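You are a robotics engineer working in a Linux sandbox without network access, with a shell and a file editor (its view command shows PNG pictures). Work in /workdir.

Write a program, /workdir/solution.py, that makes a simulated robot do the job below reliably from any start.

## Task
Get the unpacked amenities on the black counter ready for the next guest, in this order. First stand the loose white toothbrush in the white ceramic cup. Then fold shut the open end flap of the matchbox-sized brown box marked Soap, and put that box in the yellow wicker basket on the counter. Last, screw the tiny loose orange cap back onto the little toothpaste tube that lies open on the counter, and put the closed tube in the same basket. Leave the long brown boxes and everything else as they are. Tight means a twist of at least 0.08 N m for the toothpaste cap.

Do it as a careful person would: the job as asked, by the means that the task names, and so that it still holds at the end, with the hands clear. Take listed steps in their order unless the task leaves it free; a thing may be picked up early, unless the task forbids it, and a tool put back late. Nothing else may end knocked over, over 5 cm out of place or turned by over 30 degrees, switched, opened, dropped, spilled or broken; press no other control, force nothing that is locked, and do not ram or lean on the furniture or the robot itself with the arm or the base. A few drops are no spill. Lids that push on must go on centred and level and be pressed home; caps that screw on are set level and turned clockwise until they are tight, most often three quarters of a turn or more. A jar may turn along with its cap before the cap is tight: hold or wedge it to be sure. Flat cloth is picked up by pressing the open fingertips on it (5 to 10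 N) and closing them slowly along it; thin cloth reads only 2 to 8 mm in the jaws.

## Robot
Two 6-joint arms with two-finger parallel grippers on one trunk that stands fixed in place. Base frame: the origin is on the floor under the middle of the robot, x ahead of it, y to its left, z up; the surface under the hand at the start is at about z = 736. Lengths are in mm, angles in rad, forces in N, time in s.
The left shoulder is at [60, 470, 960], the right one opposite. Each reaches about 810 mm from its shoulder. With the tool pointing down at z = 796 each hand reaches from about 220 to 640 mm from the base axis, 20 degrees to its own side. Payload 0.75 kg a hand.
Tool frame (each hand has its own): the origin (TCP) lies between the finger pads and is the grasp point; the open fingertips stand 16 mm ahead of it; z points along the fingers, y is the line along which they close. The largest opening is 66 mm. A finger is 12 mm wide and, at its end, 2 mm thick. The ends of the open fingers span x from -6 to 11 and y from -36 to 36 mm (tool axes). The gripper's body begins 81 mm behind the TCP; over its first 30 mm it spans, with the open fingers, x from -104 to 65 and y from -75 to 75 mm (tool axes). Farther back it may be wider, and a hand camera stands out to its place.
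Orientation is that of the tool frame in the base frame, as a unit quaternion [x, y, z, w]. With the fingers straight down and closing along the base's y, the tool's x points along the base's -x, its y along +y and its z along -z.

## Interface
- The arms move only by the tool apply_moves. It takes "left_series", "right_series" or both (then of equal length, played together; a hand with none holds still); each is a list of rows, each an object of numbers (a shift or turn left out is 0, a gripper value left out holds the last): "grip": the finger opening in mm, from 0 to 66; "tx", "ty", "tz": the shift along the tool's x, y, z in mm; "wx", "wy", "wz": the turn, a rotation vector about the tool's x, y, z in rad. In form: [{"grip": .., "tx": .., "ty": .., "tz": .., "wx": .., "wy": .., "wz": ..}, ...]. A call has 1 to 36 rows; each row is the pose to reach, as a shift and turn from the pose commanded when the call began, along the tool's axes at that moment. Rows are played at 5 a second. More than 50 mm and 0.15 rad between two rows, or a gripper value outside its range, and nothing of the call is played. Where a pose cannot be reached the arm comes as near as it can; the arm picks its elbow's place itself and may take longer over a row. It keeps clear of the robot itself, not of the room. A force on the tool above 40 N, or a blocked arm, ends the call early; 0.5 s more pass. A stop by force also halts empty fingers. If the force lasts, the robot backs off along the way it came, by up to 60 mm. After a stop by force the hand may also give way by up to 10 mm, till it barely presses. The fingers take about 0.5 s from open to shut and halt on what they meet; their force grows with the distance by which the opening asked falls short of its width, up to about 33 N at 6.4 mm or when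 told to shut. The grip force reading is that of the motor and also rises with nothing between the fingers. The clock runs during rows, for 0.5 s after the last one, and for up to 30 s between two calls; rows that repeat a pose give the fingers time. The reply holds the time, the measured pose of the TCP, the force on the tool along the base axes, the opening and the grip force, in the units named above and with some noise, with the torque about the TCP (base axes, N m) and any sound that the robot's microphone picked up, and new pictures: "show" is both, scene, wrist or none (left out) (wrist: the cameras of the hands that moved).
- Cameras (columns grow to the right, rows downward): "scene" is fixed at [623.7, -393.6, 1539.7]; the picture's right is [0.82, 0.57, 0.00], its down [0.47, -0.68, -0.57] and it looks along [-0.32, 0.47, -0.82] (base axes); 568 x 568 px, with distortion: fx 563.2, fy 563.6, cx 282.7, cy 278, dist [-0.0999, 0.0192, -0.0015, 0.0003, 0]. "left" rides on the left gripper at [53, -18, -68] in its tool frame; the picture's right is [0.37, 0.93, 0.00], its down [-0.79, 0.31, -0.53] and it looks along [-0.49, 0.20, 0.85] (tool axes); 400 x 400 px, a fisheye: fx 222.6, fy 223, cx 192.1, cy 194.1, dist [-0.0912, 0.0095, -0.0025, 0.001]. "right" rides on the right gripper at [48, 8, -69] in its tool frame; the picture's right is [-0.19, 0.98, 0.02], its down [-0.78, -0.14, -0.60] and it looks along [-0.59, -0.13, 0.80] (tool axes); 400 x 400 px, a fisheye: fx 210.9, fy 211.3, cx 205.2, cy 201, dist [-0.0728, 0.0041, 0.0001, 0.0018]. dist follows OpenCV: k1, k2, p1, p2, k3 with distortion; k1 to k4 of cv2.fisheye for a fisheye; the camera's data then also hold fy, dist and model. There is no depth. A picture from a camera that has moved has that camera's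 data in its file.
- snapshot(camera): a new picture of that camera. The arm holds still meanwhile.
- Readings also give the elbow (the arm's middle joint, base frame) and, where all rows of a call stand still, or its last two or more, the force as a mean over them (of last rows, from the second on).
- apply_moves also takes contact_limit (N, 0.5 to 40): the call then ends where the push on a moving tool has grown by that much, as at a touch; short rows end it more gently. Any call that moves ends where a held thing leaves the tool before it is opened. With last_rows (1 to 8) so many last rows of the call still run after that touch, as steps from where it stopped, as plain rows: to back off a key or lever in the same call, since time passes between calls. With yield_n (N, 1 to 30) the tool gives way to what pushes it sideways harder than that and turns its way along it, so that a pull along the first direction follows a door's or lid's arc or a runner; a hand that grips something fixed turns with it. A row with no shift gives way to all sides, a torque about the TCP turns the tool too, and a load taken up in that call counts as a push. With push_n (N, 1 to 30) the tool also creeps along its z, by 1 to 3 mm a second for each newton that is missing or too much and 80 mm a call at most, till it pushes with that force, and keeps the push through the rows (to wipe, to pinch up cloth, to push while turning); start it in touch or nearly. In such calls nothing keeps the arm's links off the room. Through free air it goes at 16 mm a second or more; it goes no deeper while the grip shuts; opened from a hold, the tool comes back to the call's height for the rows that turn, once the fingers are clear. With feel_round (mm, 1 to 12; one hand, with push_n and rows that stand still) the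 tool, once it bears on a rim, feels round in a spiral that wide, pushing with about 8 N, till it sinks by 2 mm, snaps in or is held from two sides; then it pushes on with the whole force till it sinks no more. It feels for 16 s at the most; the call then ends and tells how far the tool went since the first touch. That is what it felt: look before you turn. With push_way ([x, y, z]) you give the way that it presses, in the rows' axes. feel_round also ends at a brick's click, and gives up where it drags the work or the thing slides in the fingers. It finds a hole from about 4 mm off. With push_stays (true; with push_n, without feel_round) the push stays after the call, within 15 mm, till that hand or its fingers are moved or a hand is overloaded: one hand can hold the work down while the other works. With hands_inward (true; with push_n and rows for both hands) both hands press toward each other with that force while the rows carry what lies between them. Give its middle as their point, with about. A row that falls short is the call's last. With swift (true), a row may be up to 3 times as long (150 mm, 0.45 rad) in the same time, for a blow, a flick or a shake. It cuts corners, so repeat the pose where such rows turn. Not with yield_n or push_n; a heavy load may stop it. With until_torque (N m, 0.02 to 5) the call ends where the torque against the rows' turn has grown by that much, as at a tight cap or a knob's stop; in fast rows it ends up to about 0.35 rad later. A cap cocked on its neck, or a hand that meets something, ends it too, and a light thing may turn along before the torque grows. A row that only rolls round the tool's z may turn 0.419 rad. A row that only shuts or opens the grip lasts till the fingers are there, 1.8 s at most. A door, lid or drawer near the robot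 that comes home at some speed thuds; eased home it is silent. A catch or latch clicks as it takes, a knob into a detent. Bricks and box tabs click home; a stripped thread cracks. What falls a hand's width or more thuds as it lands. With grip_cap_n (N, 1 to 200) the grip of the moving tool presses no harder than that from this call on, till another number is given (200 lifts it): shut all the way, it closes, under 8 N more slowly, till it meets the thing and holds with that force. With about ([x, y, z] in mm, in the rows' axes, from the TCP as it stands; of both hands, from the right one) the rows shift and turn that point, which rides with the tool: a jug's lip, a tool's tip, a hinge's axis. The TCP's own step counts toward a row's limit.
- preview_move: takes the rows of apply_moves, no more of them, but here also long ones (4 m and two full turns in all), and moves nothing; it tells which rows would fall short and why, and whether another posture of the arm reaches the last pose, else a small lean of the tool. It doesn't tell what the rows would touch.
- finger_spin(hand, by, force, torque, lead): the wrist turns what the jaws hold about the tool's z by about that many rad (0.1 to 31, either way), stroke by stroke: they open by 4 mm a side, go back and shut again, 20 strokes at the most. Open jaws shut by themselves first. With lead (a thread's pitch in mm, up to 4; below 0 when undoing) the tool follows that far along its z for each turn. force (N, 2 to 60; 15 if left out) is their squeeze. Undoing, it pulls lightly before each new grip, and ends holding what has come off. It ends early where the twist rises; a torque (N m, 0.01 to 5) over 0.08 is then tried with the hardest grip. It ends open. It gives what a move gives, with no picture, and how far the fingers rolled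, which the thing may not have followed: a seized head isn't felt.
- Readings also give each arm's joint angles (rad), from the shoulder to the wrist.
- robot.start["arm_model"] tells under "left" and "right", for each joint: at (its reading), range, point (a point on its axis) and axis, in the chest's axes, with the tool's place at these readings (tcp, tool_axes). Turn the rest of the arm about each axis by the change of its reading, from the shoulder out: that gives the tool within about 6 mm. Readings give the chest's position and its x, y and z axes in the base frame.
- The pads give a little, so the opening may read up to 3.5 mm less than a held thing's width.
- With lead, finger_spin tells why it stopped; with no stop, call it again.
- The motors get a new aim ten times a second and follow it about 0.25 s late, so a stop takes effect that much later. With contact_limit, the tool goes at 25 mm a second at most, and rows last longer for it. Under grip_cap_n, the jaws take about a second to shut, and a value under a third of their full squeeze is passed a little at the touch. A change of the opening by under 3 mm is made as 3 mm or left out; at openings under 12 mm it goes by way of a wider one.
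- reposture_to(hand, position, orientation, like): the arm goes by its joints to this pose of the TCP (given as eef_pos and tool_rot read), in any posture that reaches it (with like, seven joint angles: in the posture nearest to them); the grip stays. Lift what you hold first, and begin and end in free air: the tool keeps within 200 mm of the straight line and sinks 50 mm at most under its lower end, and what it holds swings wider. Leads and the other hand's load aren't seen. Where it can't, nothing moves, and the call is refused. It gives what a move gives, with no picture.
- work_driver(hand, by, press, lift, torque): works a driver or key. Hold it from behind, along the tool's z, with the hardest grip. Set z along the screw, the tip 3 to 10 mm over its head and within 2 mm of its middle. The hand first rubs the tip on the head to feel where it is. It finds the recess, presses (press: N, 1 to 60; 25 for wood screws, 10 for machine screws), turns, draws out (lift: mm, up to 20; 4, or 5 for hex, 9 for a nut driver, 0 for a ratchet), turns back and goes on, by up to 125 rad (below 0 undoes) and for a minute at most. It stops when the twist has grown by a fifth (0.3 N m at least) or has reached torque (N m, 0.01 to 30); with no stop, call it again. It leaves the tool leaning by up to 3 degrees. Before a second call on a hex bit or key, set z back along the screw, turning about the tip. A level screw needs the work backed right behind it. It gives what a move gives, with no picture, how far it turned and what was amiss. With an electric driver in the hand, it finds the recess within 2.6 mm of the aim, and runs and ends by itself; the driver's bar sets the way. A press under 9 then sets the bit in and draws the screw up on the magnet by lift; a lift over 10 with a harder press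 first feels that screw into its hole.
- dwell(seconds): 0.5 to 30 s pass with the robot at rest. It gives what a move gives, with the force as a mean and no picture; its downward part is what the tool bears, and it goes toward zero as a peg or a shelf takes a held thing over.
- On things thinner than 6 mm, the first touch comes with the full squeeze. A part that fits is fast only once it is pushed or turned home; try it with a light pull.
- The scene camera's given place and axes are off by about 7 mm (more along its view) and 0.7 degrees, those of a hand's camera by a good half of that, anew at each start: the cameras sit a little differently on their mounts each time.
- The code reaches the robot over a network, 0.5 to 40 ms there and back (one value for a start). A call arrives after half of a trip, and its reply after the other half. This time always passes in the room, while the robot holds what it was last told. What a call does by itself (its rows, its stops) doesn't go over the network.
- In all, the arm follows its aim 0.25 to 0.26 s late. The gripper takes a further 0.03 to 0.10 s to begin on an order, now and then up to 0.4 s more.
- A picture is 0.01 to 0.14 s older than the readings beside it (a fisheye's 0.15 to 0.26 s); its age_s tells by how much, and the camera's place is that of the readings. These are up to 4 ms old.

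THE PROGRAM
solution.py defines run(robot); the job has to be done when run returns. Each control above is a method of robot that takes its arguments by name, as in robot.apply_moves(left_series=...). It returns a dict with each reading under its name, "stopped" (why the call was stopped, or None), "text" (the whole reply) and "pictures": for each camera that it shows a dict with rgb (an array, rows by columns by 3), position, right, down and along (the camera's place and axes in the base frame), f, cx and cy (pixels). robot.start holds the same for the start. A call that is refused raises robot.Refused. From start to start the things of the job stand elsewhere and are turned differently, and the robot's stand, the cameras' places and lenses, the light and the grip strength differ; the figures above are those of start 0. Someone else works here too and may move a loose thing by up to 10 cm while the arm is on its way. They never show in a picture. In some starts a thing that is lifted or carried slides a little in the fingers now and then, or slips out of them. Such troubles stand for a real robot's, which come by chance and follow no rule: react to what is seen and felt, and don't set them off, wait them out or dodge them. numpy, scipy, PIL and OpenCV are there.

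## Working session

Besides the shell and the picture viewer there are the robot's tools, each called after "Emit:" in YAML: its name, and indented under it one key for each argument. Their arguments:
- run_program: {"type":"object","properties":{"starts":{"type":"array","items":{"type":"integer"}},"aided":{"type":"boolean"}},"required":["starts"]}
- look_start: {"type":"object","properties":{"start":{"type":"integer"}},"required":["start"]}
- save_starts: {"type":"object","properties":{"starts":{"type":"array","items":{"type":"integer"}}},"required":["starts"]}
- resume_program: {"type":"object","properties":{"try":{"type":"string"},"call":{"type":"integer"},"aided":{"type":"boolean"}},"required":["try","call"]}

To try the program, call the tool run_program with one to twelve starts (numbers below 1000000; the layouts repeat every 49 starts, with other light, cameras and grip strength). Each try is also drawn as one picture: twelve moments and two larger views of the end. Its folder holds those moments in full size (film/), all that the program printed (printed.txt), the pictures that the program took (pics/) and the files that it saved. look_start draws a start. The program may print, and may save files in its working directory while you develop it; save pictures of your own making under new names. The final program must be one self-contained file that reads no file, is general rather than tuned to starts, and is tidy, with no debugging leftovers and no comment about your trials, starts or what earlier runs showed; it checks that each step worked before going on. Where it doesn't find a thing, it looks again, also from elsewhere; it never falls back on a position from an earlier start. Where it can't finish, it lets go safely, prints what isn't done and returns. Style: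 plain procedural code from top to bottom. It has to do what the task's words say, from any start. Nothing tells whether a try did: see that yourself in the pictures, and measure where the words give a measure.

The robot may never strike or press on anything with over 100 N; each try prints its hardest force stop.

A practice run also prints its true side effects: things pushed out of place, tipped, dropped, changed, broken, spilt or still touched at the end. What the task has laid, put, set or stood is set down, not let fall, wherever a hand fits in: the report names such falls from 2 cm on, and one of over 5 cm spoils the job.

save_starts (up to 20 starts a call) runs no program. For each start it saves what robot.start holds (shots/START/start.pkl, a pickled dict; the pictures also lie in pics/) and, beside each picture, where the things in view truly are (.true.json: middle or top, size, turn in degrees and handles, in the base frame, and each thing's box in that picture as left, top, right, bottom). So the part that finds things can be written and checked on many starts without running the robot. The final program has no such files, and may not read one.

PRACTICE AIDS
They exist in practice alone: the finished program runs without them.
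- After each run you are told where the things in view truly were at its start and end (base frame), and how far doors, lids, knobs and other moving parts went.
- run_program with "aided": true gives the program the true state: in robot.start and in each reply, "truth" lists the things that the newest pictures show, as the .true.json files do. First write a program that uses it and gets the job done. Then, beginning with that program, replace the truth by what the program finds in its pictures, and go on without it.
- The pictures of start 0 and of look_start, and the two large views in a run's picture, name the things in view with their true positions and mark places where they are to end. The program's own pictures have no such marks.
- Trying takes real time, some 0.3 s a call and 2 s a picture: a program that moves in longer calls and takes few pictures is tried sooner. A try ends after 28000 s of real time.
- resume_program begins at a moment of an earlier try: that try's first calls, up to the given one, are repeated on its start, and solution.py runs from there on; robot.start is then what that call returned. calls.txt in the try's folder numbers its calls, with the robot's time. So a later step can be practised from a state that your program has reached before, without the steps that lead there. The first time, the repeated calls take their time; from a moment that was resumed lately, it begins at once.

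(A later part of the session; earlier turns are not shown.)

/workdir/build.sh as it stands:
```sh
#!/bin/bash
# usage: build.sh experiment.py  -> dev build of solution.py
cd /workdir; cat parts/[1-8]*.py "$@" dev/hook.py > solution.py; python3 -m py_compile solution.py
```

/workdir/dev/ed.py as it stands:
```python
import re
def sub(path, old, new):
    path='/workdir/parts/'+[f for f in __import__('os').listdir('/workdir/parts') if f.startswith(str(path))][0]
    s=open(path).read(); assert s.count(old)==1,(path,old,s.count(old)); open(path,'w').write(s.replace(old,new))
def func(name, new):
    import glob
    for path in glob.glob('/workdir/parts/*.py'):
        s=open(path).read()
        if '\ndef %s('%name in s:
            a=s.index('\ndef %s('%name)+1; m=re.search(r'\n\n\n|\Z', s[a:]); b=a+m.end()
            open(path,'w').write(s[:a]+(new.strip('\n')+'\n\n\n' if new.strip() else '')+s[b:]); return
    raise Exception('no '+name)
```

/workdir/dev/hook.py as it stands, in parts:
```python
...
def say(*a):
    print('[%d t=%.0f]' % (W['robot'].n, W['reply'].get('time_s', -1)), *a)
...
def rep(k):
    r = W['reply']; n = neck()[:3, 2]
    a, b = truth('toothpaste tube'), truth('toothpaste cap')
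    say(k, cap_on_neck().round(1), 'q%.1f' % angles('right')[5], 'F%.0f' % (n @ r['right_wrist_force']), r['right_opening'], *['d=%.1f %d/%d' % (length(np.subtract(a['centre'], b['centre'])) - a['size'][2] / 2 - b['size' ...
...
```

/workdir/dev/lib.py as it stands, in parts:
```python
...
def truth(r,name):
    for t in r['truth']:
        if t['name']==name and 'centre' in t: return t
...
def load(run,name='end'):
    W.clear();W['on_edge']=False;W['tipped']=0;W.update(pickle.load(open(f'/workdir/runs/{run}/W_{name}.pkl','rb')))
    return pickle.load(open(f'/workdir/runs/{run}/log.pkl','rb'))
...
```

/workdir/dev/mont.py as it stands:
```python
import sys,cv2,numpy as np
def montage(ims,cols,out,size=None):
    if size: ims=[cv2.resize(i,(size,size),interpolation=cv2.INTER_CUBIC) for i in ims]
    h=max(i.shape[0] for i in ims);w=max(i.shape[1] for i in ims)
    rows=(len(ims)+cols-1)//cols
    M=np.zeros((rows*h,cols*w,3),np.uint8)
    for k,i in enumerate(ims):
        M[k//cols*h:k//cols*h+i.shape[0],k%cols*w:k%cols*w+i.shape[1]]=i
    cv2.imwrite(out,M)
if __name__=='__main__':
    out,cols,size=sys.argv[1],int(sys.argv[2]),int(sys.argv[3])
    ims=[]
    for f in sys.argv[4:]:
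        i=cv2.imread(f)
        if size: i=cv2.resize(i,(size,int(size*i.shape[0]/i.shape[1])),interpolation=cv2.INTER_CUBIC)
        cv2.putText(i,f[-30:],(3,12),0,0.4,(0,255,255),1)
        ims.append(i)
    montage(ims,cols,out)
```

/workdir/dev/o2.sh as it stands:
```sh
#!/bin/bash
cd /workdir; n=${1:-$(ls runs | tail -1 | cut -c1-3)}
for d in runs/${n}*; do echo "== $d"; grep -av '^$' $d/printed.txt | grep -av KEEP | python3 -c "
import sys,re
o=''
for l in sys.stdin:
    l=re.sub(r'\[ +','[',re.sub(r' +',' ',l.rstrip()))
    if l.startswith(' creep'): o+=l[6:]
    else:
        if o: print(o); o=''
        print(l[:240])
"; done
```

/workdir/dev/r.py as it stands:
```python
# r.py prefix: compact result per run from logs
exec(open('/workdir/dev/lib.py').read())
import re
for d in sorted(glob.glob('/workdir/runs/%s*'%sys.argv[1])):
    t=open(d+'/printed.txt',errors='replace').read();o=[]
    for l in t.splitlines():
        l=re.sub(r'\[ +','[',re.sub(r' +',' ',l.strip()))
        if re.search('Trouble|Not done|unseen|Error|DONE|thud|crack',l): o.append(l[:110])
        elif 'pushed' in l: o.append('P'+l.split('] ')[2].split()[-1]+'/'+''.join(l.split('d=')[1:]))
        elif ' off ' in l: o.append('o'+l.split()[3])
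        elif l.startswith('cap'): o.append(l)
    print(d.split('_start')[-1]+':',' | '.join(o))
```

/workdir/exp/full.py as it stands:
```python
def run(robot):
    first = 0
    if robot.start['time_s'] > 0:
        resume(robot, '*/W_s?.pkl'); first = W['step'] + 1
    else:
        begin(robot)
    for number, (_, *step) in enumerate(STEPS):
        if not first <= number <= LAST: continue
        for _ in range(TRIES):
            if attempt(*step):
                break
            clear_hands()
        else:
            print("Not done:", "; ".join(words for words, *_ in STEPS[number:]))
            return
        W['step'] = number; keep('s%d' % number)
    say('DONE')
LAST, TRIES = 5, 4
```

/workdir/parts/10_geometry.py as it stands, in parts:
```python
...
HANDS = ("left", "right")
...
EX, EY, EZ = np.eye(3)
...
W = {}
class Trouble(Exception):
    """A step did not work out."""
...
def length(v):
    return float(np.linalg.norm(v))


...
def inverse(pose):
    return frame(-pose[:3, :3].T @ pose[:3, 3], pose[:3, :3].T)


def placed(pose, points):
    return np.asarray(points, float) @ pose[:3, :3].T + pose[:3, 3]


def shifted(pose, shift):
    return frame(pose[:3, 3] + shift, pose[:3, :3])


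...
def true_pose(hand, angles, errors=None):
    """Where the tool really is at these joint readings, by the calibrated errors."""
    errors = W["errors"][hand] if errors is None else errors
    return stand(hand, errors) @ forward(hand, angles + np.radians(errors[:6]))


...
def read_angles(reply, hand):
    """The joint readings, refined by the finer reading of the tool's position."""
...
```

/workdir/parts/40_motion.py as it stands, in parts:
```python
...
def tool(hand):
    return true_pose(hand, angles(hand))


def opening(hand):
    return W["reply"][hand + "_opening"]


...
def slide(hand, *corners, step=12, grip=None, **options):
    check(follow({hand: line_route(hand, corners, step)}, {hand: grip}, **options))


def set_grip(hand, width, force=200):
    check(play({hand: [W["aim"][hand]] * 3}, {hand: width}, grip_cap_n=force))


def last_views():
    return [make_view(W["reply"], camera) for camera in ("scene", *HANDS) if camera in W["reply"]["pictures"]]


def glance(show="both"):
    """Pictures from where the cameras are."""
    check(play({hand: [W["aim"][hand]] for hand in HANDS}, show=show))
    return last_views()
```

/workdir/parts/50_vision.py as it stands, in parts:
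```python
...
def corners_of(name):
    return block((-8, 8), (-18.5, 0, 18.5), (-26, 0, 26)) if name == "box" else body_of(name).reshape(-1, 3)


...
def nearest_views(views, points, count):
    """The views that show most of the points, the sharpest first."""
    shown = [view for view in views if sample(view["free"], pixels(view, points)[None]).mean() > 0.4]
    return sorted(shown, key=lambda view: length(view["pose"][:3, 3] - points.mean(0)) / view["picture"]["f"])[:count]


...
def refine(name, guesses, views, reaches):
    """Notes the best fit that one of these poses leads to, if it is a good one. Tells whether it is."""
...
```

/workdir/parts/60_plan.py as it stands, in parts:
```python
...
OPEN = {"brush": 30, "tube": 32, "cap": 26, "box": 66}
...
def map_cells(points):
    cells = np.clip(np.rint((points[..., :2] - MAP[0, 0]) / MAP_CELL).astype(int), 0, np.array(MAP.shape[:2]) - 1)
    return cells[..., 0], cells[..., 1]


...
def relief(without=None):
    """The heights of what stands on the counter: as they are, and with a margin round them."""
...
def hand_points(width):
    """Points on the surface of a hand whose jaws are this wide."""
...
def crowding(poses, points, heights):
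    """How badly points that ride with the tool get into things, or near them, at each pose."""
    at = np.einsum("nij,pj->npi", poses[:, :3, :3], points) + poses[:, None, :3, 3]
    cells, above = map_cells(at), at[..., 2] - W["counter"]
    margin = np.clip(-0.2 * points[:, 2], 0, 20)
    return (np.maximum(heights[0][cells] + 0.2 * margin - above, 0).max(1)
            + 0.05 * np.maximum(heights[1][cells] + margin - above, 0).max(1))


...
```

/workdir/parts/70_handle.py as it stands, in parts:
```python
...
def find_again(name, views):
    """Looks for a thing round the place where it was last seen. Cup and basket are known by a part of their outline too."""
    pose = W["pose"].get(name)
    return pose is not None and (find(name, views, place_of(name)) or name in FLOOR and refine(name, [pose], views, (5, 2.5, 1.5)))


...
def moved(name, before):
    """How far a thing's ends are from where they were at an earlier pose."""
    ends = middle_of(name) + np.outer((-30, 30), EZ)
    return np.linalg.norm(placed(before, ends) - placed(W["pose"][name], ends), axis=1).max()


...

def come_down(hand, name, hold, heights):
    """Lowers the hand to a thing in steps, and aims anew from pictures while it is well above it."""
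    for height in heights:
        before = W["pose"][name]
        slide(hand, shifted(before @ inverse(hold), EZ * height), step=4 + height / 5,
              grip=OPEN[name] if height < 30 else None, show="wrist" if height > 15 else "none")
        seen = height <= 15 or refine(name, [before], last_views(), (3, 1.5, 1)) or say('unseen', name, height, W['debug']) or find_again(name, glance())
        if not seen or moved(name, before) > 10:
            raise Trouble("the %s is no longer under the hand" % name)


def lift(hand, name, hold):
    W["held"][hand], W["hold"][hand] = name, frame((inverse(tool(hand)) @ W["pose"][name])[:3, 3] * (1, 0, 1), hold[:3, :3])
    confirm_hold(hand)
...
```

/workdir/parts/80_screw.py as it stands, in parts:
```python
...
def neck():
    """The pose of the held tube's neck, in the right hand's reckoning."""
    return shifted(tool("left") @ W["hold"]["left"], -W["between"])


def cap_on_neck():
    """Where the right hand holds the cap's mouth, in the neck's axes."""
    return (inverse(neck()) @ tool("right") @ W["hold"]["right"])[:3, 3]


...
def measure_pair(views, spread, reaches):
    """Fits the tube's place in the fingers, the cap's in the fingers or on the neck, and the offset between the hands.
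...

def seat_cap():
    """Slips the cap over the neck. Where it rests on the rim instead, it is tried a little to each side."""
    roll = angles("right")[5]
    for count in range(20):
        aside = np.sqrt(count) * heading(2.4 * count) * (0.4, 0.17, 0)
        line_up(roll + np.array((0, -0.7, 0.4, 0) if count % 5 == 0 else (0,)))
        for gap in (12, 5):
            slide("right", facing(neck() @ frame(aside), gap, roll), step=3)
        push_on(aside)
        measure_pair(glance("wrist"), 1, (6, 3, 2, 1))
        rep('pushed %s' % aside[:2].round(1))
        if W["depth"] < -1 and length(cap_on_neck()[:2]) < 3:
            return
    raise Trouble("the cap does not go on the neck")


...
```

Emit:
run_program:
  starts: [6,61,13,14,15,19]
  aided: true

```text
start 6: the program ran to its end; ended at 470 s after 221 calls; force stops 0; side effects: none; picture: runs/047_start6/film.png
truly, at the start (base frame, mm): toothbrush middle [374.0, -133.0, 750.0], turned -148.0 degrees; toothbrush cup top [554.0, -174.0, 749.0], turned -97.0 degrees; right end flap middle [331.0, 138.0, 762.0], turned to 111.4 degrees (shut 0.0, open 165.0); soap box middle [334.0, 172.0, 751.0], turned -96.0 degrees; counter basket middle [499.0, 41.0, 778.0], turned -90.0 degrees; toothpaste tube middle [338.0, -33.0, 750.0], turned 1.0 degrees; left end flap middle [336.0, 197.0, 751.0], turned to -0.0 degrees (shut 0.0, open 165.0); toothpaste cap middle [309.0, -60.0, 749.0], turned -53.0 degrees; shampoo bottle cap middle [604.0, 229.0, 811.0], turned -85.0 degrees; toothbrush cup middle [554.0, -174.0, 793.0], turned -97.0 degrees; small shampoo bottle middle [604.0, 229.0, 779.0], turned -85.0 degrees; body wash bottle cap middle [610.0, 317.0, 811.0], turned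 -115.0 degrees; lotion bottle cap middle [600.0, 374.0, 811.0], turned -119.0 degrees; small body wash bottle middle [610.0, 317.0, 779.0], turned -115.0 degrees; small lotion bottle middle [600.0, 374.0, 779.0], turned -119.0 degrees
truly, at the end (base frame, mm): toothbrush middle [570.0, -173.0, 829.0], turned 8.0 degrees; toothbrush cup top [554.0, -174.0, 749.0], turned -97.0 degrees; right end flap middle [515.0, 72.0, 758.0], turned to -0.0 degrees (shut 0.0, open 165.0); soap box middle [490.0, 66.0, 758.0], turned 15.0 degrees; counter basket middle [499.0, 41.0, 778.0], turned -90.0 degrees; toothpaste tube middle [506.0, 4.0, 757.0], turned 32.0 degrees; toothbrush cup middle [554.0, -174.0, 793.0], turned -97.0 degrees; left end flap middle [466.0, 59.0, 758.0], turned to -0.0 degrees (shut 0.0, open 165.0); shampoo bottle cap middle [604.0, 229.0, 811.0], turned -85.0 degrees; small steel bin middle [578.0, -412.0, 835.0], turned -137.0 degrees; body wash bottle cap middle [610.0, 317.0, 811.0], turned -115.0 degrees; lotion bottle cap middle [600.0, 374.0, 811.0], turned -119.0 degrees; small shampoo bottle middle [604.0, 229.0, 779.0], turned -85.0 degrees; small body wash bottle middle [610.0, 317.0, 779.0], turned -115.0 degrees; small lotion bottle middle [600.0, 374.0, 779.0], turned -119.0 degrees; toothpaste cap middle [522.0, -21.0, 757.0], turned 32.0 degrees
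truly, parts that move: right end flap turns from 0 (shut) to 165 (open) degrees: 111.4 at the start, -0 to 111.4 on the way, -0 at the end; left end flap turns from 0 (shut) to 165 (open) degrees: -0 at the start, -0 to -0 on the way, -0 at the end; left end flap turns from 0 (shut) to 165 (open) degrees: -0 at the start, -0 to -0 on the way, -0 at the end; left end flap turns from 0 (shut) to 165 (open) degrees: -0 at the start, -0 to -0 on the way, -0 at the end; right end flap turns from 0 (shut) to 165 (open) degrees: 111.4 at the start, 111.4 to 111.4 on the way, 111.4 at the end; right end flap turns from 0 (shut) to 165 (open) degrees: -0 at the start, -0 to -0 on the way, -0 at the end; spray bottle trigger turns from 0 (shut) to 20 (open) degrees: -0 at the start, -0 to -0 on the way, -0 at the end; right end flap turns from 0 (shut) to 165 (open) degrees: -0 at the start, -0 to -0 on the way, -0 at the end

start 61: the program ran to its end; ended at 441 s after 205 calls; force stops 0; side effects: none; picture: runs/047_start61/film.png
truly, at the start (base frame, mm): toothbrush middle [467.0, -112.0, 747.0], turned 100.0 degrees; toothbrush cup top [627.0, -225.0, 747.0], turned -84.0 degrees; right end flap middle [386.0, 103.0, 763.0], turned to 141.7 degrees (shut 0.0, open 165.0); soap box middle [379.0, 134.0, 749.0], turned -78.0 degrees; counter basket middle [595.0, 19.0, 776.0], turned -92.0 degrees; toothpaste tube middle [404.0, -79.0, 747.0], turned 3.0 degrees; soap bar middle [379.0, 134.0, 748.0], turned -78.0 degrees; toothpaste cap middle [375.0, -114.0, 746.0], turned -49.0 degrees; shampoo bottle cap middle [650.0, 212.0, 809.0], turned -83.0 degrees; toothbrush cup middle [627.0, -225.0, 791.0], turned -84.0 degrees; body wash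 bottle cap middle [649.0, 275.0, 809.0], turned -22.0 degrees; small shampoo bottle middle [650.0, 212.0, 777.0], turned -83.0 degrees; lotion bottle cap middle [633.0, 324.0, 809.0], turned -80.0 degrees; small body wash bottle middle [649.0, 275.0, 777.0], turned -22.0 degrees
truly, at the end (base frame, mm): toothbrush middle [636.0, -213.0, 828.0], turned 40.0 degrees; toothbrush cup top [627.0, -225.0, 747.0], turned -84.0 degrees; right end flap middle [588.0, 34.0, 755.0], turned to -0.0 degrees (shut 0.0, open 165.0); soap box middle [607.0, 51.0, 756.0], turned -139.0 degrees; counter basket middle [595.0, 22.0, 776.0], turned -94.0 degrees; toothpaste tube middle [558.0, 48.0, 754.0], turned -154.0 degrees; toothpaste cap middle [544.0, 76.0, 754.0], turned -154.0 degrees; lotion bottle cap middle [633.0, 324.0, 809.0], turned -80.0 degrees; toothbrush cup middle [627.0, -225.0, 791.0], turned -84.0 degrees; body wash bottle cap middle [649.0, 275.0, 809.0], turned -22.0 degrees; shampoo bottle cap middle [650.0, 212.0, 809.0], turned -83.0 degrees; small lotion bottle middle [633.0, 324.0, 777.0], turned -80.0 degrees; small body wash bottle middle [649.0, 275.0, 777.0], turned -22.0 degrees; small shampoo bottle middle [650.0, 212.0, 777.0], turned -83.0 degrees
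truly, parts that move: right end flap turns from 0 (shut) to 165 (open) degrees: 141.7 at the start, -0 to 141.7 on the way, -0 at the end; left end flap turns from 0 (shut) to 165 (open) degrees: -0 at the start, -0 to -0 on the way, -0 at the end; left end flap turns from 0 (shut) to 165 (open) degrees: -0 at the start, -0 to -0 on the way, -0 at the end; left end flap turns from 0 (shut) to 165 (open) degrees: -0 at the start, -0 to -0 on the way, -0 at the end; spray bottle trigger turns from 0 (shut) to 20 (open) degrees: -0 at the start, -0 to -0 on the way, -0 at the end; right end flap turns from 0 (shut) to 165 (open) degrees: -0 at the start, -0 to -0 on the way, -0 at the end; right end flap turns from 0 (shut) to 165 (open) degrees: -0 at the start, -0 to -0 on the way, -0 at the end; left end flap turns from 0 (shut) to 165 (open) degrees: -0 at the start, -0 to -0 on the way, -0 at the end

start 13: the program ran to its end; ended at 479 s after 222 calls; force stops 0; side effects: none; picture: runs/047_start13/film.png
truly, at the start (base frame, mm): toothbrush middle [313.0, -198.0, 748.0], turned 11.0 degrees; toothbrush cup top [534.0, -247.0, 748.0], turned -86.0 degrees; right end flap middle [313.0, 84.0, 763.0], turned to 129.2 degrees (shut 0.0, open 165.0); soap box middle [323.0, 115.0, 750.0], turned -107.0 degrees; counter basket middle [519.0, -17.0, 777.0], turned 136.0 degrees; toothpaste tube middle [339.0, -97.0, 749.0], turned -1.0 degrees; toothpaste cap middle [307.0, -100.0, 747.0], turned -47.0 degrees; soap bar middle [323.0, 115.0, 749.0], turned -107.0 degrees; toothbrush cup middle [534.0, -247.0, 792.0], turned -86.0 degrees; shampoo bottle cap middle [603.0, 159.0, 810.0], turned -102.0 degrees
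truly, at the end (base frame, mm): toothbrush middle [550.0, -249.0, 828.0], turned -12.0 degrees; toothbrush cup top [534.0, -247.0, 748.0], turned -86.0 degrees; right end flap middle [488.0, -21.0, 756.0], turned to -0.0 degrees (shut 0.0, open 165.0); soap box middle [500.0, 1.0, 757.0], turned -120.0 degrees; counter basket middle [519.0, -17.0, 777.0], turned 136.0 degrees; toothpaste tube middle [529.0, -46.0, 757.0], turned 30.0 degrees; toothbrush cup middle [534.0, -247.0, 792.0], turned -86.0 degrees; lotion bottle cap middle [602.0, 293.0, 810.0], turned -68.0 degrees; shampoo bottle cap middle [603.0, 159.0, 810.0], turned -102.0 degrees; toothpaste cap middle [501.0, -62.0, 755.0], turned 123.0 degrees; body wash bottle cap middle [620.0, 224.0, 810.0], turned -30.0 degrees; small lotion bottle middle [602.0, 293.0, 778.0], turned -68.0 degrees; small shampoo bottle middle [603.0, 159.0, 778.0], turned -102.0 degrees; small body wash bottle middle [620.0, 224.0, 778.0], turned -30.0 degrees; comb box middle [636.0, -280.0, 747.0], turned 87.0 degrees; right end flap middle [631.0, -376.0, 747.0], turned to -0.0 degrees (shut 0.0, open 165.0)
truly, parts that move: right end flap turns from 0 (shut) to 165 (open) degrees: 129.2 at the start, -0 to 129.2 on the way, -0 at the end; left end flap turns from 0 (shut) to 165 (open) degrees: -0 at the start, -0 to -0 on the way, -0 at the end; right end flap turns from 0 (shut) to 165 (open) degrees: 129.2 at the start, 129.2 to 129.2 on the way, 129.2 at the end; right end flap turns from 0 (shut) to 165 (open) degrees: -0 at the start, -0 to -0 on the way, -0 at the end; left end flap turns from 0 (shut) to 165 (open) degrees: -0 at the start, -0 to -0 on the way, -0 at the end; left end flap turns from 0 (shut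) to 165 (open) degrees: -0 at the start, -0 to -0 on the way, -0 at the end; left end flap turns from 0 (shut) to 165 (open) degrees: -0 at the start, -0 to -0 on the way, -0 at the end; spray bottle trigger turns from 0 (shut) to 20 (open) degrees: -0 at the start, -0 to -0 on the way, -0 at the end

start 14: the program ran to its end; ended at 453 s after 207 calls; force stops 0; side effects: none; picture: runs/047_start14/film.png
truly, at the start (base frame, mm): toothbrush middle [460.0, -163.0, 747.0], turned -168.0 degrees; toothbrush cup top [608.0, -247.0, 747.0], turned -102.0 degrees; right end flap middle [377.0, 63.0, 763.0], turned to 136.3 degrees (shut 0.0, open 165.0); soap box middle [371.0, 95.0, 749.0], turned -79.0 degrees; counter basket middle [599.0, 33.0, 776.0], turned -7.0 degrees; toothpaste tube middle [387.0, -97.0, 748.0], turned 2.0 degrees; soap bar middle [371.0, 95.0, 748.0], turned -79.0 degrees; toothpaste cap middle [353.0, -115.0, 747.0], turned -87.0 degrees; shampoo bottle cap middle [631.0, 187.0, 809.0], turned -123.0 degrees; small shampoo bottle middle [631.0, 187.0, 777.0], turned -123.0 degrees; body wash bottle cap middle [636.0, 252.0, 809.0], turned -103.0 degrees; small body wash bottle middle [636.0, 252.0, 777.0], turned -103.0 degrees; lotion bottle cap middle [635.0, 327.0, 809.0], turned -84.0 degrees; small lotion bottle middle [635.0, 327.0, 777.0], turned -84.0 degrees; toothbrush cup middle [608.0, -247.0, 791.0], turned -102.0 degrees
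truly, at the end (base frame, mm): toothbrush middle [624.0, -250.0, 827.0], turned -10.0 degrees; toothbrush cup top [608.0, -247.0, 747.0], turned -102.0 degrees; right end flap middle [553.0, 20.0, 755.0], turned to -0.0 degrees (shut 0.0, open 165.0); soap box middle [566.0, 42.0, 756.0], turned -121.0 degrees; counter basket middle [599.0, 33.0, 776.0], turned -7.0 degrees; toothpaste tube middle [619.0, 3.0, 755.0], turned -110.0 degrees; toothbrush cup middle [608.0, -247.0, 791.0], turned -102.0 degrees; body wash bottle cap middle [636.0, 252.0, 809.0], turned -103.0 degrees; shampoo bottle cap middle [631.0, 187.0, 809.0], turned -123.0 degrees; lotion bottle cap middle [635.0, 327.0, 809.0], turned -84.0 degrees; small body wash bottle middle [636.0, 252.0, 777.0], turned -103.0 degrees; small shampoo bottle middle [631.0, 187.0, 777.0], turned -123.0 degrees; small lotion bottle middle [635.0, 327.0, 777.0], turned -84.0 degrees
truly, parts that move: right end flap turns from 0 (shut) to 165 (open) degrees: 136.3 at the start, -0 to 136.3 on the way, -0 at the end; left end flap turns from 0 (shut) to 165 (open) degrees: -0 at the start, -0 to -0 on the way, -0 at the end; right end flap turns from 0 (shut) to 165 (open) degrees: 136.3 at the start, 136.3 to 136.3 on the way, 136.3 at the end; right end flap turns from 0 (shut) to 165 (open) degrees: -0 at the start, -0 to -0 on the way, -0 at the end; spray bottle trigger turns from 0 (shut) to 20 (open) degrees: -0 at the start, -0 to -0 on the way, -0 at the end; right cabinet door turns from 0 (shut) to 100 (open) degrees: 0 at the start, 0 to 0 on the way, 0 at the end; right end flap turns from 0 (shut) to 165 (open) degrees: -0 at the start, -0 to -0 on the way, -0 at the end; middle drawer slides from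 0 (shut) to 380 (open) mm: 0 at the start, 0 to 0 on the way, 0 at the end

start 15: the program ran to its end; ended at 515 s after 246 calls; force stops 0; side effects: none; picture: runs/047_start15/film.png
truly, at the start (base frame, mm): toothbrush middle [456.0, -202.0, 739.0], turned -137.0 degrees; right end flap middle [384.0, 86.0, 753.0], turned to 122.8 degrees (shut 0.0, open 165.0); soap box middle [391.0, 118.0, 741.0], turned -101.0 degrees; counter basket middle [608.0, -33.0, 768.0], turned -85.0 degrees; toothpaste tube middle [405.0, -88.0, 739.0], turned -3.0 degrees; toothpaste cap middle [365.0, -104.0, 738.0], turned -40.0 degrees; toothbrush cup middle [606.0, -234.0, 783.0], turned -110.0 degrees; shampoo bottle cap middle [677.0, 165.0, 801.0], turned -103.0 degrees; small steel bin middle [569.0, -521.0, 820.0], turned -112.0 degrees; comb box middle [689.0, -276.0, 738.0], turned 85.0 degrees
truly, at the end (base frame, mm): toothbrush middle [622.0, -235.0, 818.0], turned 6.0 degrees; toothbrush cup top [606.0, -234.0, 739.0], turned -110.0 degrees; right end flap middle [595.0, -45.0, 747.0], turned to -0.0 degrees (shut 0.0, open 165.0); soap box middle [612.0, -64.0, 748.0], turned 133.0 degrees; counter basket middle [602.0, -36.0, 768.0], turned -88.0 degrees; toothpaste tube middle [569.0, -67.0, 746.0], turned -11.0 degrees; toothbrush cup middle [606.0, -234.0, 783.0], turned -110.0 degrees; lotion bottle cap middle [673.0, 309.0, 801.0], turned -115.0 degrees; small steel bin middle [569.0, -521.0, 820.0], turned -112.0 degrees; shampoo bottle cap middle [677.0, 165.0, 801.0], turned -103.0 degrees; top drawer middle [442.0, -334.0, 593.0], slid to 0.0 (shut 0.0, open 380.0); small lotion bottle middle [673.0, 309.0,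 769.0], turned -115.0 degrees; body wash bottle cap middle [698.0, 240.0, 801.0], turned -60.0 degrees
truly, parts that move: right end flap turns from 0 (shut) to 165 (open) degrees: 122.8 at the start, -0 to 122.8 on the way, -0 at the end; right end flap turns from 0 (shut) to 165 (open) degrees: 122.8 at the start, 122.8 to 122.8 on the way, 122.8 at the end; right end flap turns from 0 (shut) to 165 (open) degrees: -0 at the start, -0 to -0 on the way, -0 at the end; left end flap turns from 0 (shut) to 165 (open) degrees: -0 at the start, -0 to -0 on the way, -0 at the end; left end flap turns from 0 (shut) to 165 (open) degrees: -0 at the start, -0 to -0 on the way, -0 at the end; left end flap turns from 0 (shut) to 165 (open) degrees: -0 at the start, -0 to -0 on the way, -0 at the end; top drawer slides from 0 (shut) to 380 (open) mm: 0 at the start, 0 to 0 on the way, 0 at the end; left end flap turns from 0 (shut) to 165 (open) degrees: -0 at the start, -0 to -0 on the way, -0 at the end

start 19: the program ran to its end; ended at 482 s after 229 calls; force stops 0; side effects: none; picture: runs/047_start19/film.png
truly, at the start (base frame, mm): toothbrush middle [359.0, -236.0, 736.0], turned 79.0 degrees; toothbrush cup top [553.0, -260.0, 736.0], turned -99.0 degrees; right end flap middle [375.0, 83.0, 749.0], turned to 111.1 degrees (shut 0.0, open 165.0); soap box middle [390.0, 114.0, 738.0], turned -115.0 degrees; counter basket middle [540.0, -2.0, 765.0], turned 139.0 degrees; toothpaste tube middle [374.0, -96.0, 737.0], turned -7.0 degrees; toothpaste cap middle [339.0, -113.0, 736.0], turned -96.0 degrees; left end flap middle [400.0, 137.0, 738.0], turned to -0.0 degrees (shut 0.0, open 165.0); toothbrush cup middle [553.0, -260.0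, 780.0], turned -99.0 degrees; left end flap middle [652.0, -204.0, 735.0], turned to -0.0 degrees (shut 0.0, open 165.0); comb box middle [646.0, -300.0, 736.0], turned 86.0 degrees
truly, at the end (base frame, mm): toothbrush middle [554.0, -244.0, 818.0], turned 77.0 degrees; toothbrush cup top [553.0, -260.0, 736.0], turned -99.0 degrees; soap box middle [520.0, 16.0, 745.0], turned -120.0 degrees; counter basket middle [540.0, -2.0, 765.0], turned 139.0 degrees; toothpaste tube middle [546.0, -32.0, 744.0], turned -48.0 degrees; toothbrush cup middle [553.0, -260.0, 780.0], turned -99.0 degrees; toothpaste cap middle [522.0, -54.0, 744.0], turned -48.0 degrees; left end flap middle [533.0, 38.0, 745.0], turned to -0.0 degrees (shut 0.0, open 165.0); lotion bottle cap middle [672.0, 262.0, 798.0], turned -35.0 degrees; shampoo bottle cap middle [658.0, 141.0, 798.0], turned -101.0 degrees; comb box middle [646.0, -300.0, 736.0], turned 86.0 degrees; small lotion bottle middle [672.0, 262.0, 766.0], turned -35.0 degrees; small shampoo bottle middle [658.0, 141.0, 766.0], turned -101.0 degrees; body wash bottle cap middle [692.0, 204.0, 798.0], turned -84.0 degrees; left end flap middle [652.0, -204.0, 735.0], turned to -0.0 degrees (shut 0.0, open 165.0)
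truly, parts that move: right end flap turns from 0 (shut) to 165 (open) degrees: 111.1 at the start, -0 to 111.1 on the way, -0 at the end; left end flap turns from 0 (shut) to 165 (open) degrees: -0 at the start, -0 to -0 on the way, -0 at the end; left end flap turns from 0 (shut) to 165 (open) degrees: -0 at the start, -0 to -0 on the way, -0 at the end; right end flap turns from 0 (shut) to 165 (open) degrees: 111.1 at the start, 111.1 to 111.1 on the way, 111.1 at the end; right end flap turns from 0 (shut) to 165 (open) degrees: -0 at the start, -0 to -0 on the way, -0 at the end; middle drawer slides from 0 (shut) to 380 (open) mm: 0 at the start, 0 to 0 on the way, 0 at the end; spray bottle trigger turns from 0 (shut) to 20 (open) degrees: -0 at the start, -0 to -0 on the way, -0 at the end; left end flap turns from 0 (shut) to 165 (open) degrees: -0 at the start, -0 to -0 on the way, -0 at the end
```

```bash
cd /workdir && python3 dev/r.py 047
```

```text
13: cap 0 [0.9 0.78] | P-1.5/-1.8 63/62 | o-2.6 | o-4.5 | o-5.4 | [222 t=479] DONE
14: cap 0 [0.95 0.75] | P-1.4/-2.8 63/63 | o-2.5 | o-4.1 | o-5.1 | [207 t=453] DONE
15: cap 0 [0.94 0.75] | P1.2/0.0 62/63 | P-1.3/-2.2 63/63 | o-2.5 | o-4.4 | o-5.3 | [246 t=515] DONE
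19: cap 0 [0.94 0.78] | P1.1/0.5 62/63 | P-2.5/-3.1 63/63 | o-3.6 | o-5.3 | o-5.4 | [229 t=482] DONE
6: cap 0 [0.93 0.79] | P-1.1/-2.3 63/64 | o-2.0 | o-3.8 | o-4.6 | o-4.6 | [221 t=470] DONE
61: [18 t=70] unseen brush 20 [0.] | cap 0 [0.92 0.71] | P-2.1/-3.1 63/62 | o-3.3 | o-5.2 | o-6.1 | [189 t=407] unseen tube 20 [0. 0.] | [205 t=441] DONE
```

```bash
cd /workdir && dev/o2.sh 047 | grep -B1 pushed | grep -v '^--' | cut -c1-130; python3 - <<'E'
exec(open('/workdir/dev/lib.py').read())
for run in ('047_start15','047_start61'):
    L=load(run);last=None
    for i,(_,k,r) in enumerate(L):
        t=truth(r,'counter basket')
        if t and r['pictures'] and (t['centre'],t['yaw'])!=last: last=t['centre'],t['yaw'];print(i,last)
    load(run,'s4');H=relief('tube');print(W['pose']['basket'][:2,3],np.degrees(np.arctan2(*W['pose']['basket'][1::-1,0])),truth(L[0][2],'counter basket')['size'])
    for i in range(len(L)-9,len(L)):
        r=L[i][2]
        for h in HANDS:
            P=true_pose(h,read_angles(r,h));pts=hand_points(r[h+'_opening']);at=placed(P,pts);c=at[:,2]-W['counter']-H[0][map_cells(at)];c[pts[:,2]>5]=99
            if c.min()<40: print(i,h,P[:3,3].round(),P[:3,2].round(2),c.min().round(),pts[c.argmin()])
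E
```

```text
 fit [-0.3 -0.2 -0.3 2.1 -3.7 -1.2 -0.2 0.1 -0.6 -0.3 -0.4 -0. ] [-0.04 -0.07] [0.68 0.59 0.86 0.94]
[132 t=304] pushed [0. 0.] [2.2 0.2 -1.5] q0.9 F16 10.5 d=-1.8 63/62
 fit [-0.7 0.8 -0.3 0.5 -1.6 -1.3 -0.1 0.1 -1.6 0.1 -0.1 -0.1] [-0.05 -0.04] [0.89 0.64 0.78 0.73]
[124 t=292] pushed [0. 0.] [2. -0.3 -1.4] q0.9 F13 10.7 d=-2.8 63/63
 fit [-0.3 0.4 -0.3 -0.3 -1.4 -1.1 -0.1 -0.1 -0.9 0.1 -0.4 -0.1] [-0.04 -0.02] [0.97 0.8 0.91 0.89]
[150 t=352] pushed [0. 0.] [1.5 0.5 1.2] q0.9 F12 10.5 d=0.0 62/63
 fit [0. 0.2 -0.2 0.4 0.4 -0.5 -0.2 -0. -0.3 0.1 0.1 0.1] [-0.03 -0.04] [0.88 0.73 0.92 0.89]
[165 t=370] pushed [-0.3 0.1] [-0.3 0.4 -1.3] q0.9 F13 10.5 d=-2.2 63/63
 fit [-0.5 -0. -0.5 -0.4 -1.2 -0.1 -0.3 -0.7 0.2 -0.3 -0.4 -0.2] [-0.03 -0.05] [0.97 0.74 0.92 0.93]
[137 t=322] pushed [0. 0.] [0.9 0.7 1.1] q0.8 F17 10.6 d=0.5 62/63
 fit [-0.3 -0. -0.1 0.2 0.3 -0.6 -0.2 -0.7 0.5 -0. -0.2 0.3] [-0.03 -0.05] [0.9 0.68 0.92 0.93]
[154 t=342] pushed [-0.3 0.1] [-0.4 -0. -2.5] q0.8 F16 10.6 d=-3.1 63/63
 fit [-0.6 -0.2 -0.1 -0.2 -1. -0.7 -0.1 -0.9 0.5 -0.2 -0.3 0.2] [-0.03 -0.03] [0.85 0.82 0.92 0.91]
[138 t=328] pushed [0. 0.] [1.2 -0.3 -1.1] q0.9 F15 9.8 d=-2.3 63/64
 fit [0.5 0.6 -0.1 0.2 -0.3 -0.6 -0.4 -0.7 -0.7 0.2 0. -0.7] [-0.03 -0.03] [0.82 0.67 0.5 0.82]
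[122 t=285] pushed [0. 0.] [0.1 -0.2 -2.1] q1.0 F15 10.3 d=-3.1 63/62
0 ([608.0, -33.0, 768.0], -85.0)
246 ([602.0, -36.0, 768.0], -88.0)
[613.76 -36.15] 4.057273133923869 [206.0, 212.0, 70.0]
241 right [579. -80. 780.] [ 0.12  0.48 -0.87] 13.0 [ 18.    25.65 -26.  ]
242 right [577. -81. 767.] [ 0.11  0.48 -0.87] -0.0 [ 18.    25.65 -26.  ]
243 right [577. -80. 766.] [ 0.11  0.48 -0.87] -7.0 [ 16.25  32.75 -19.  ]
0 ([595.0, 19.0, 776.0], -92.0)
66 ([595.0, 22.0, 776.0], -94.0)
[593.42  20.73] 177.74767017735084 [206.0, 212.0, 70.0]
199 left [556.  64. 790.] [ 0.21 -0.36 -0.91] 24.0 [-17.2   28.45 -33.  ]
200 left [555.  64. 777.] [ 0.21 -0.36 -0.91] 10.0 [-17.2   28.45 -33.  ]
201 left [555.  63. 777.] [ 0.2  -0.36 -0.91] -13.0 [-17.2   38.45 -33.  ]
```

```bash
cd /workdir && python3 - <<'E'
exec(open('/workdir/dev/ed.py').read())
sub(80,'''def seat_cap():''','''def seated():
    """Whether the left camera shows the cap over the neck, and both show that the tube has not swivelled away."""
    views = glance("wrist")
    measure_pair(views[:1], 0.3, (2, 1))
    measured, axis = dict(W), neck()[:3, 2]
    measure_pair(views, 1, (6, 3, 2, 1))
    if length(neck()[:3, 2] - axis) > 0.13:
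        return False
    W.update(measured)
    return W["depth"] < -1 and length(cap_on_neck()[:2]) < 3


def seat_cap():''')
sub(80,'''        measure_pair(glance("wrist"), 1, (6, 3, 2, 1))
        rep('pushed %s' % aside[:2].round(1))
        if W["depth"] < -1 and length(cap_on_neck()[:2]) < 3:
''','''        if (seated(), rep('pushed %s' % aside[:2].round(1)))[0]:
''')
func('come_down','''
def come_down(hand, name, hold, heights):
    """Lowers the hand to a thing in steps, and aims anew from pictures while the fingers do not hide it."""
    for height in heights:
        before = W["pose"][name]
        slide(hand, shifted(before @ inverse(hold), EZ * height), step=4 + height / 5,
              grip=OPEN[name] if height < 30 else None, show="wrist" if height > 15 else "none")
        views = nearest_views(last_views(), placed(before, corners_of(name)), 1)
        if views and not refine(name, [before], views, (3, 1.5, 1)):
            say('unseen', name, height, W['debug'])
            if not find_again(name, glance()) or moved(name, before) > 10:
                raise Trouble("the %s is no longer under the hand" % name)
''')
sub(60,'return (np.maximum(heights[0][cells] + 0.2 * margin - above, 0).max(1)','return (1.5 * np.maximum(heights[0][cells] + 0.2 * margin - above, 0).max(1)')
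E
cat > exp/fault.py <<'E'
# fault injection: drop the named things once each, after some calls of carrying
_follow = follow
FAULT = {}
def follow(routes, grips=None, **options):
    if not FAULT:
        rng = np.random.default_rng(int(abs(W['robot'].start['right_eef_pos'][0]) * 10) + SEED)
        FAULT.update({n: int(rng.integers(*r)) for n, r in DROPS.items()}, rng=rng)
    for hand in routes:
        name = W['held'][hand]
        if name in FAULT:
            FAULT[name] -= 1
            if FAULT[name] == 0:
                n = max(1, int(len(routes[hand]) * FAULT['rng'].uniform(0.2, 1)))
                _follow({h: r[:n] for h, r in routes.items()}, grips, rest=0)
                say('Trouble injected', name, tool(hand)[:3, 3].round())
                set_grip(hand, min(66, opening(hand) + 14)); set_grip(hand, 0, 5)
                return 'injected'
    return _follow(routes, grips, **options)
E
cat > exp/e34.py <<'E'
SEED, DROPS = 0, {'cap': (1, 7)}
STEPS = STEPS[:1] + STEPS[4:]
E
./build.sh exp/full.py exp/fault.py exp/e34.py
```

```text
(no output)
```

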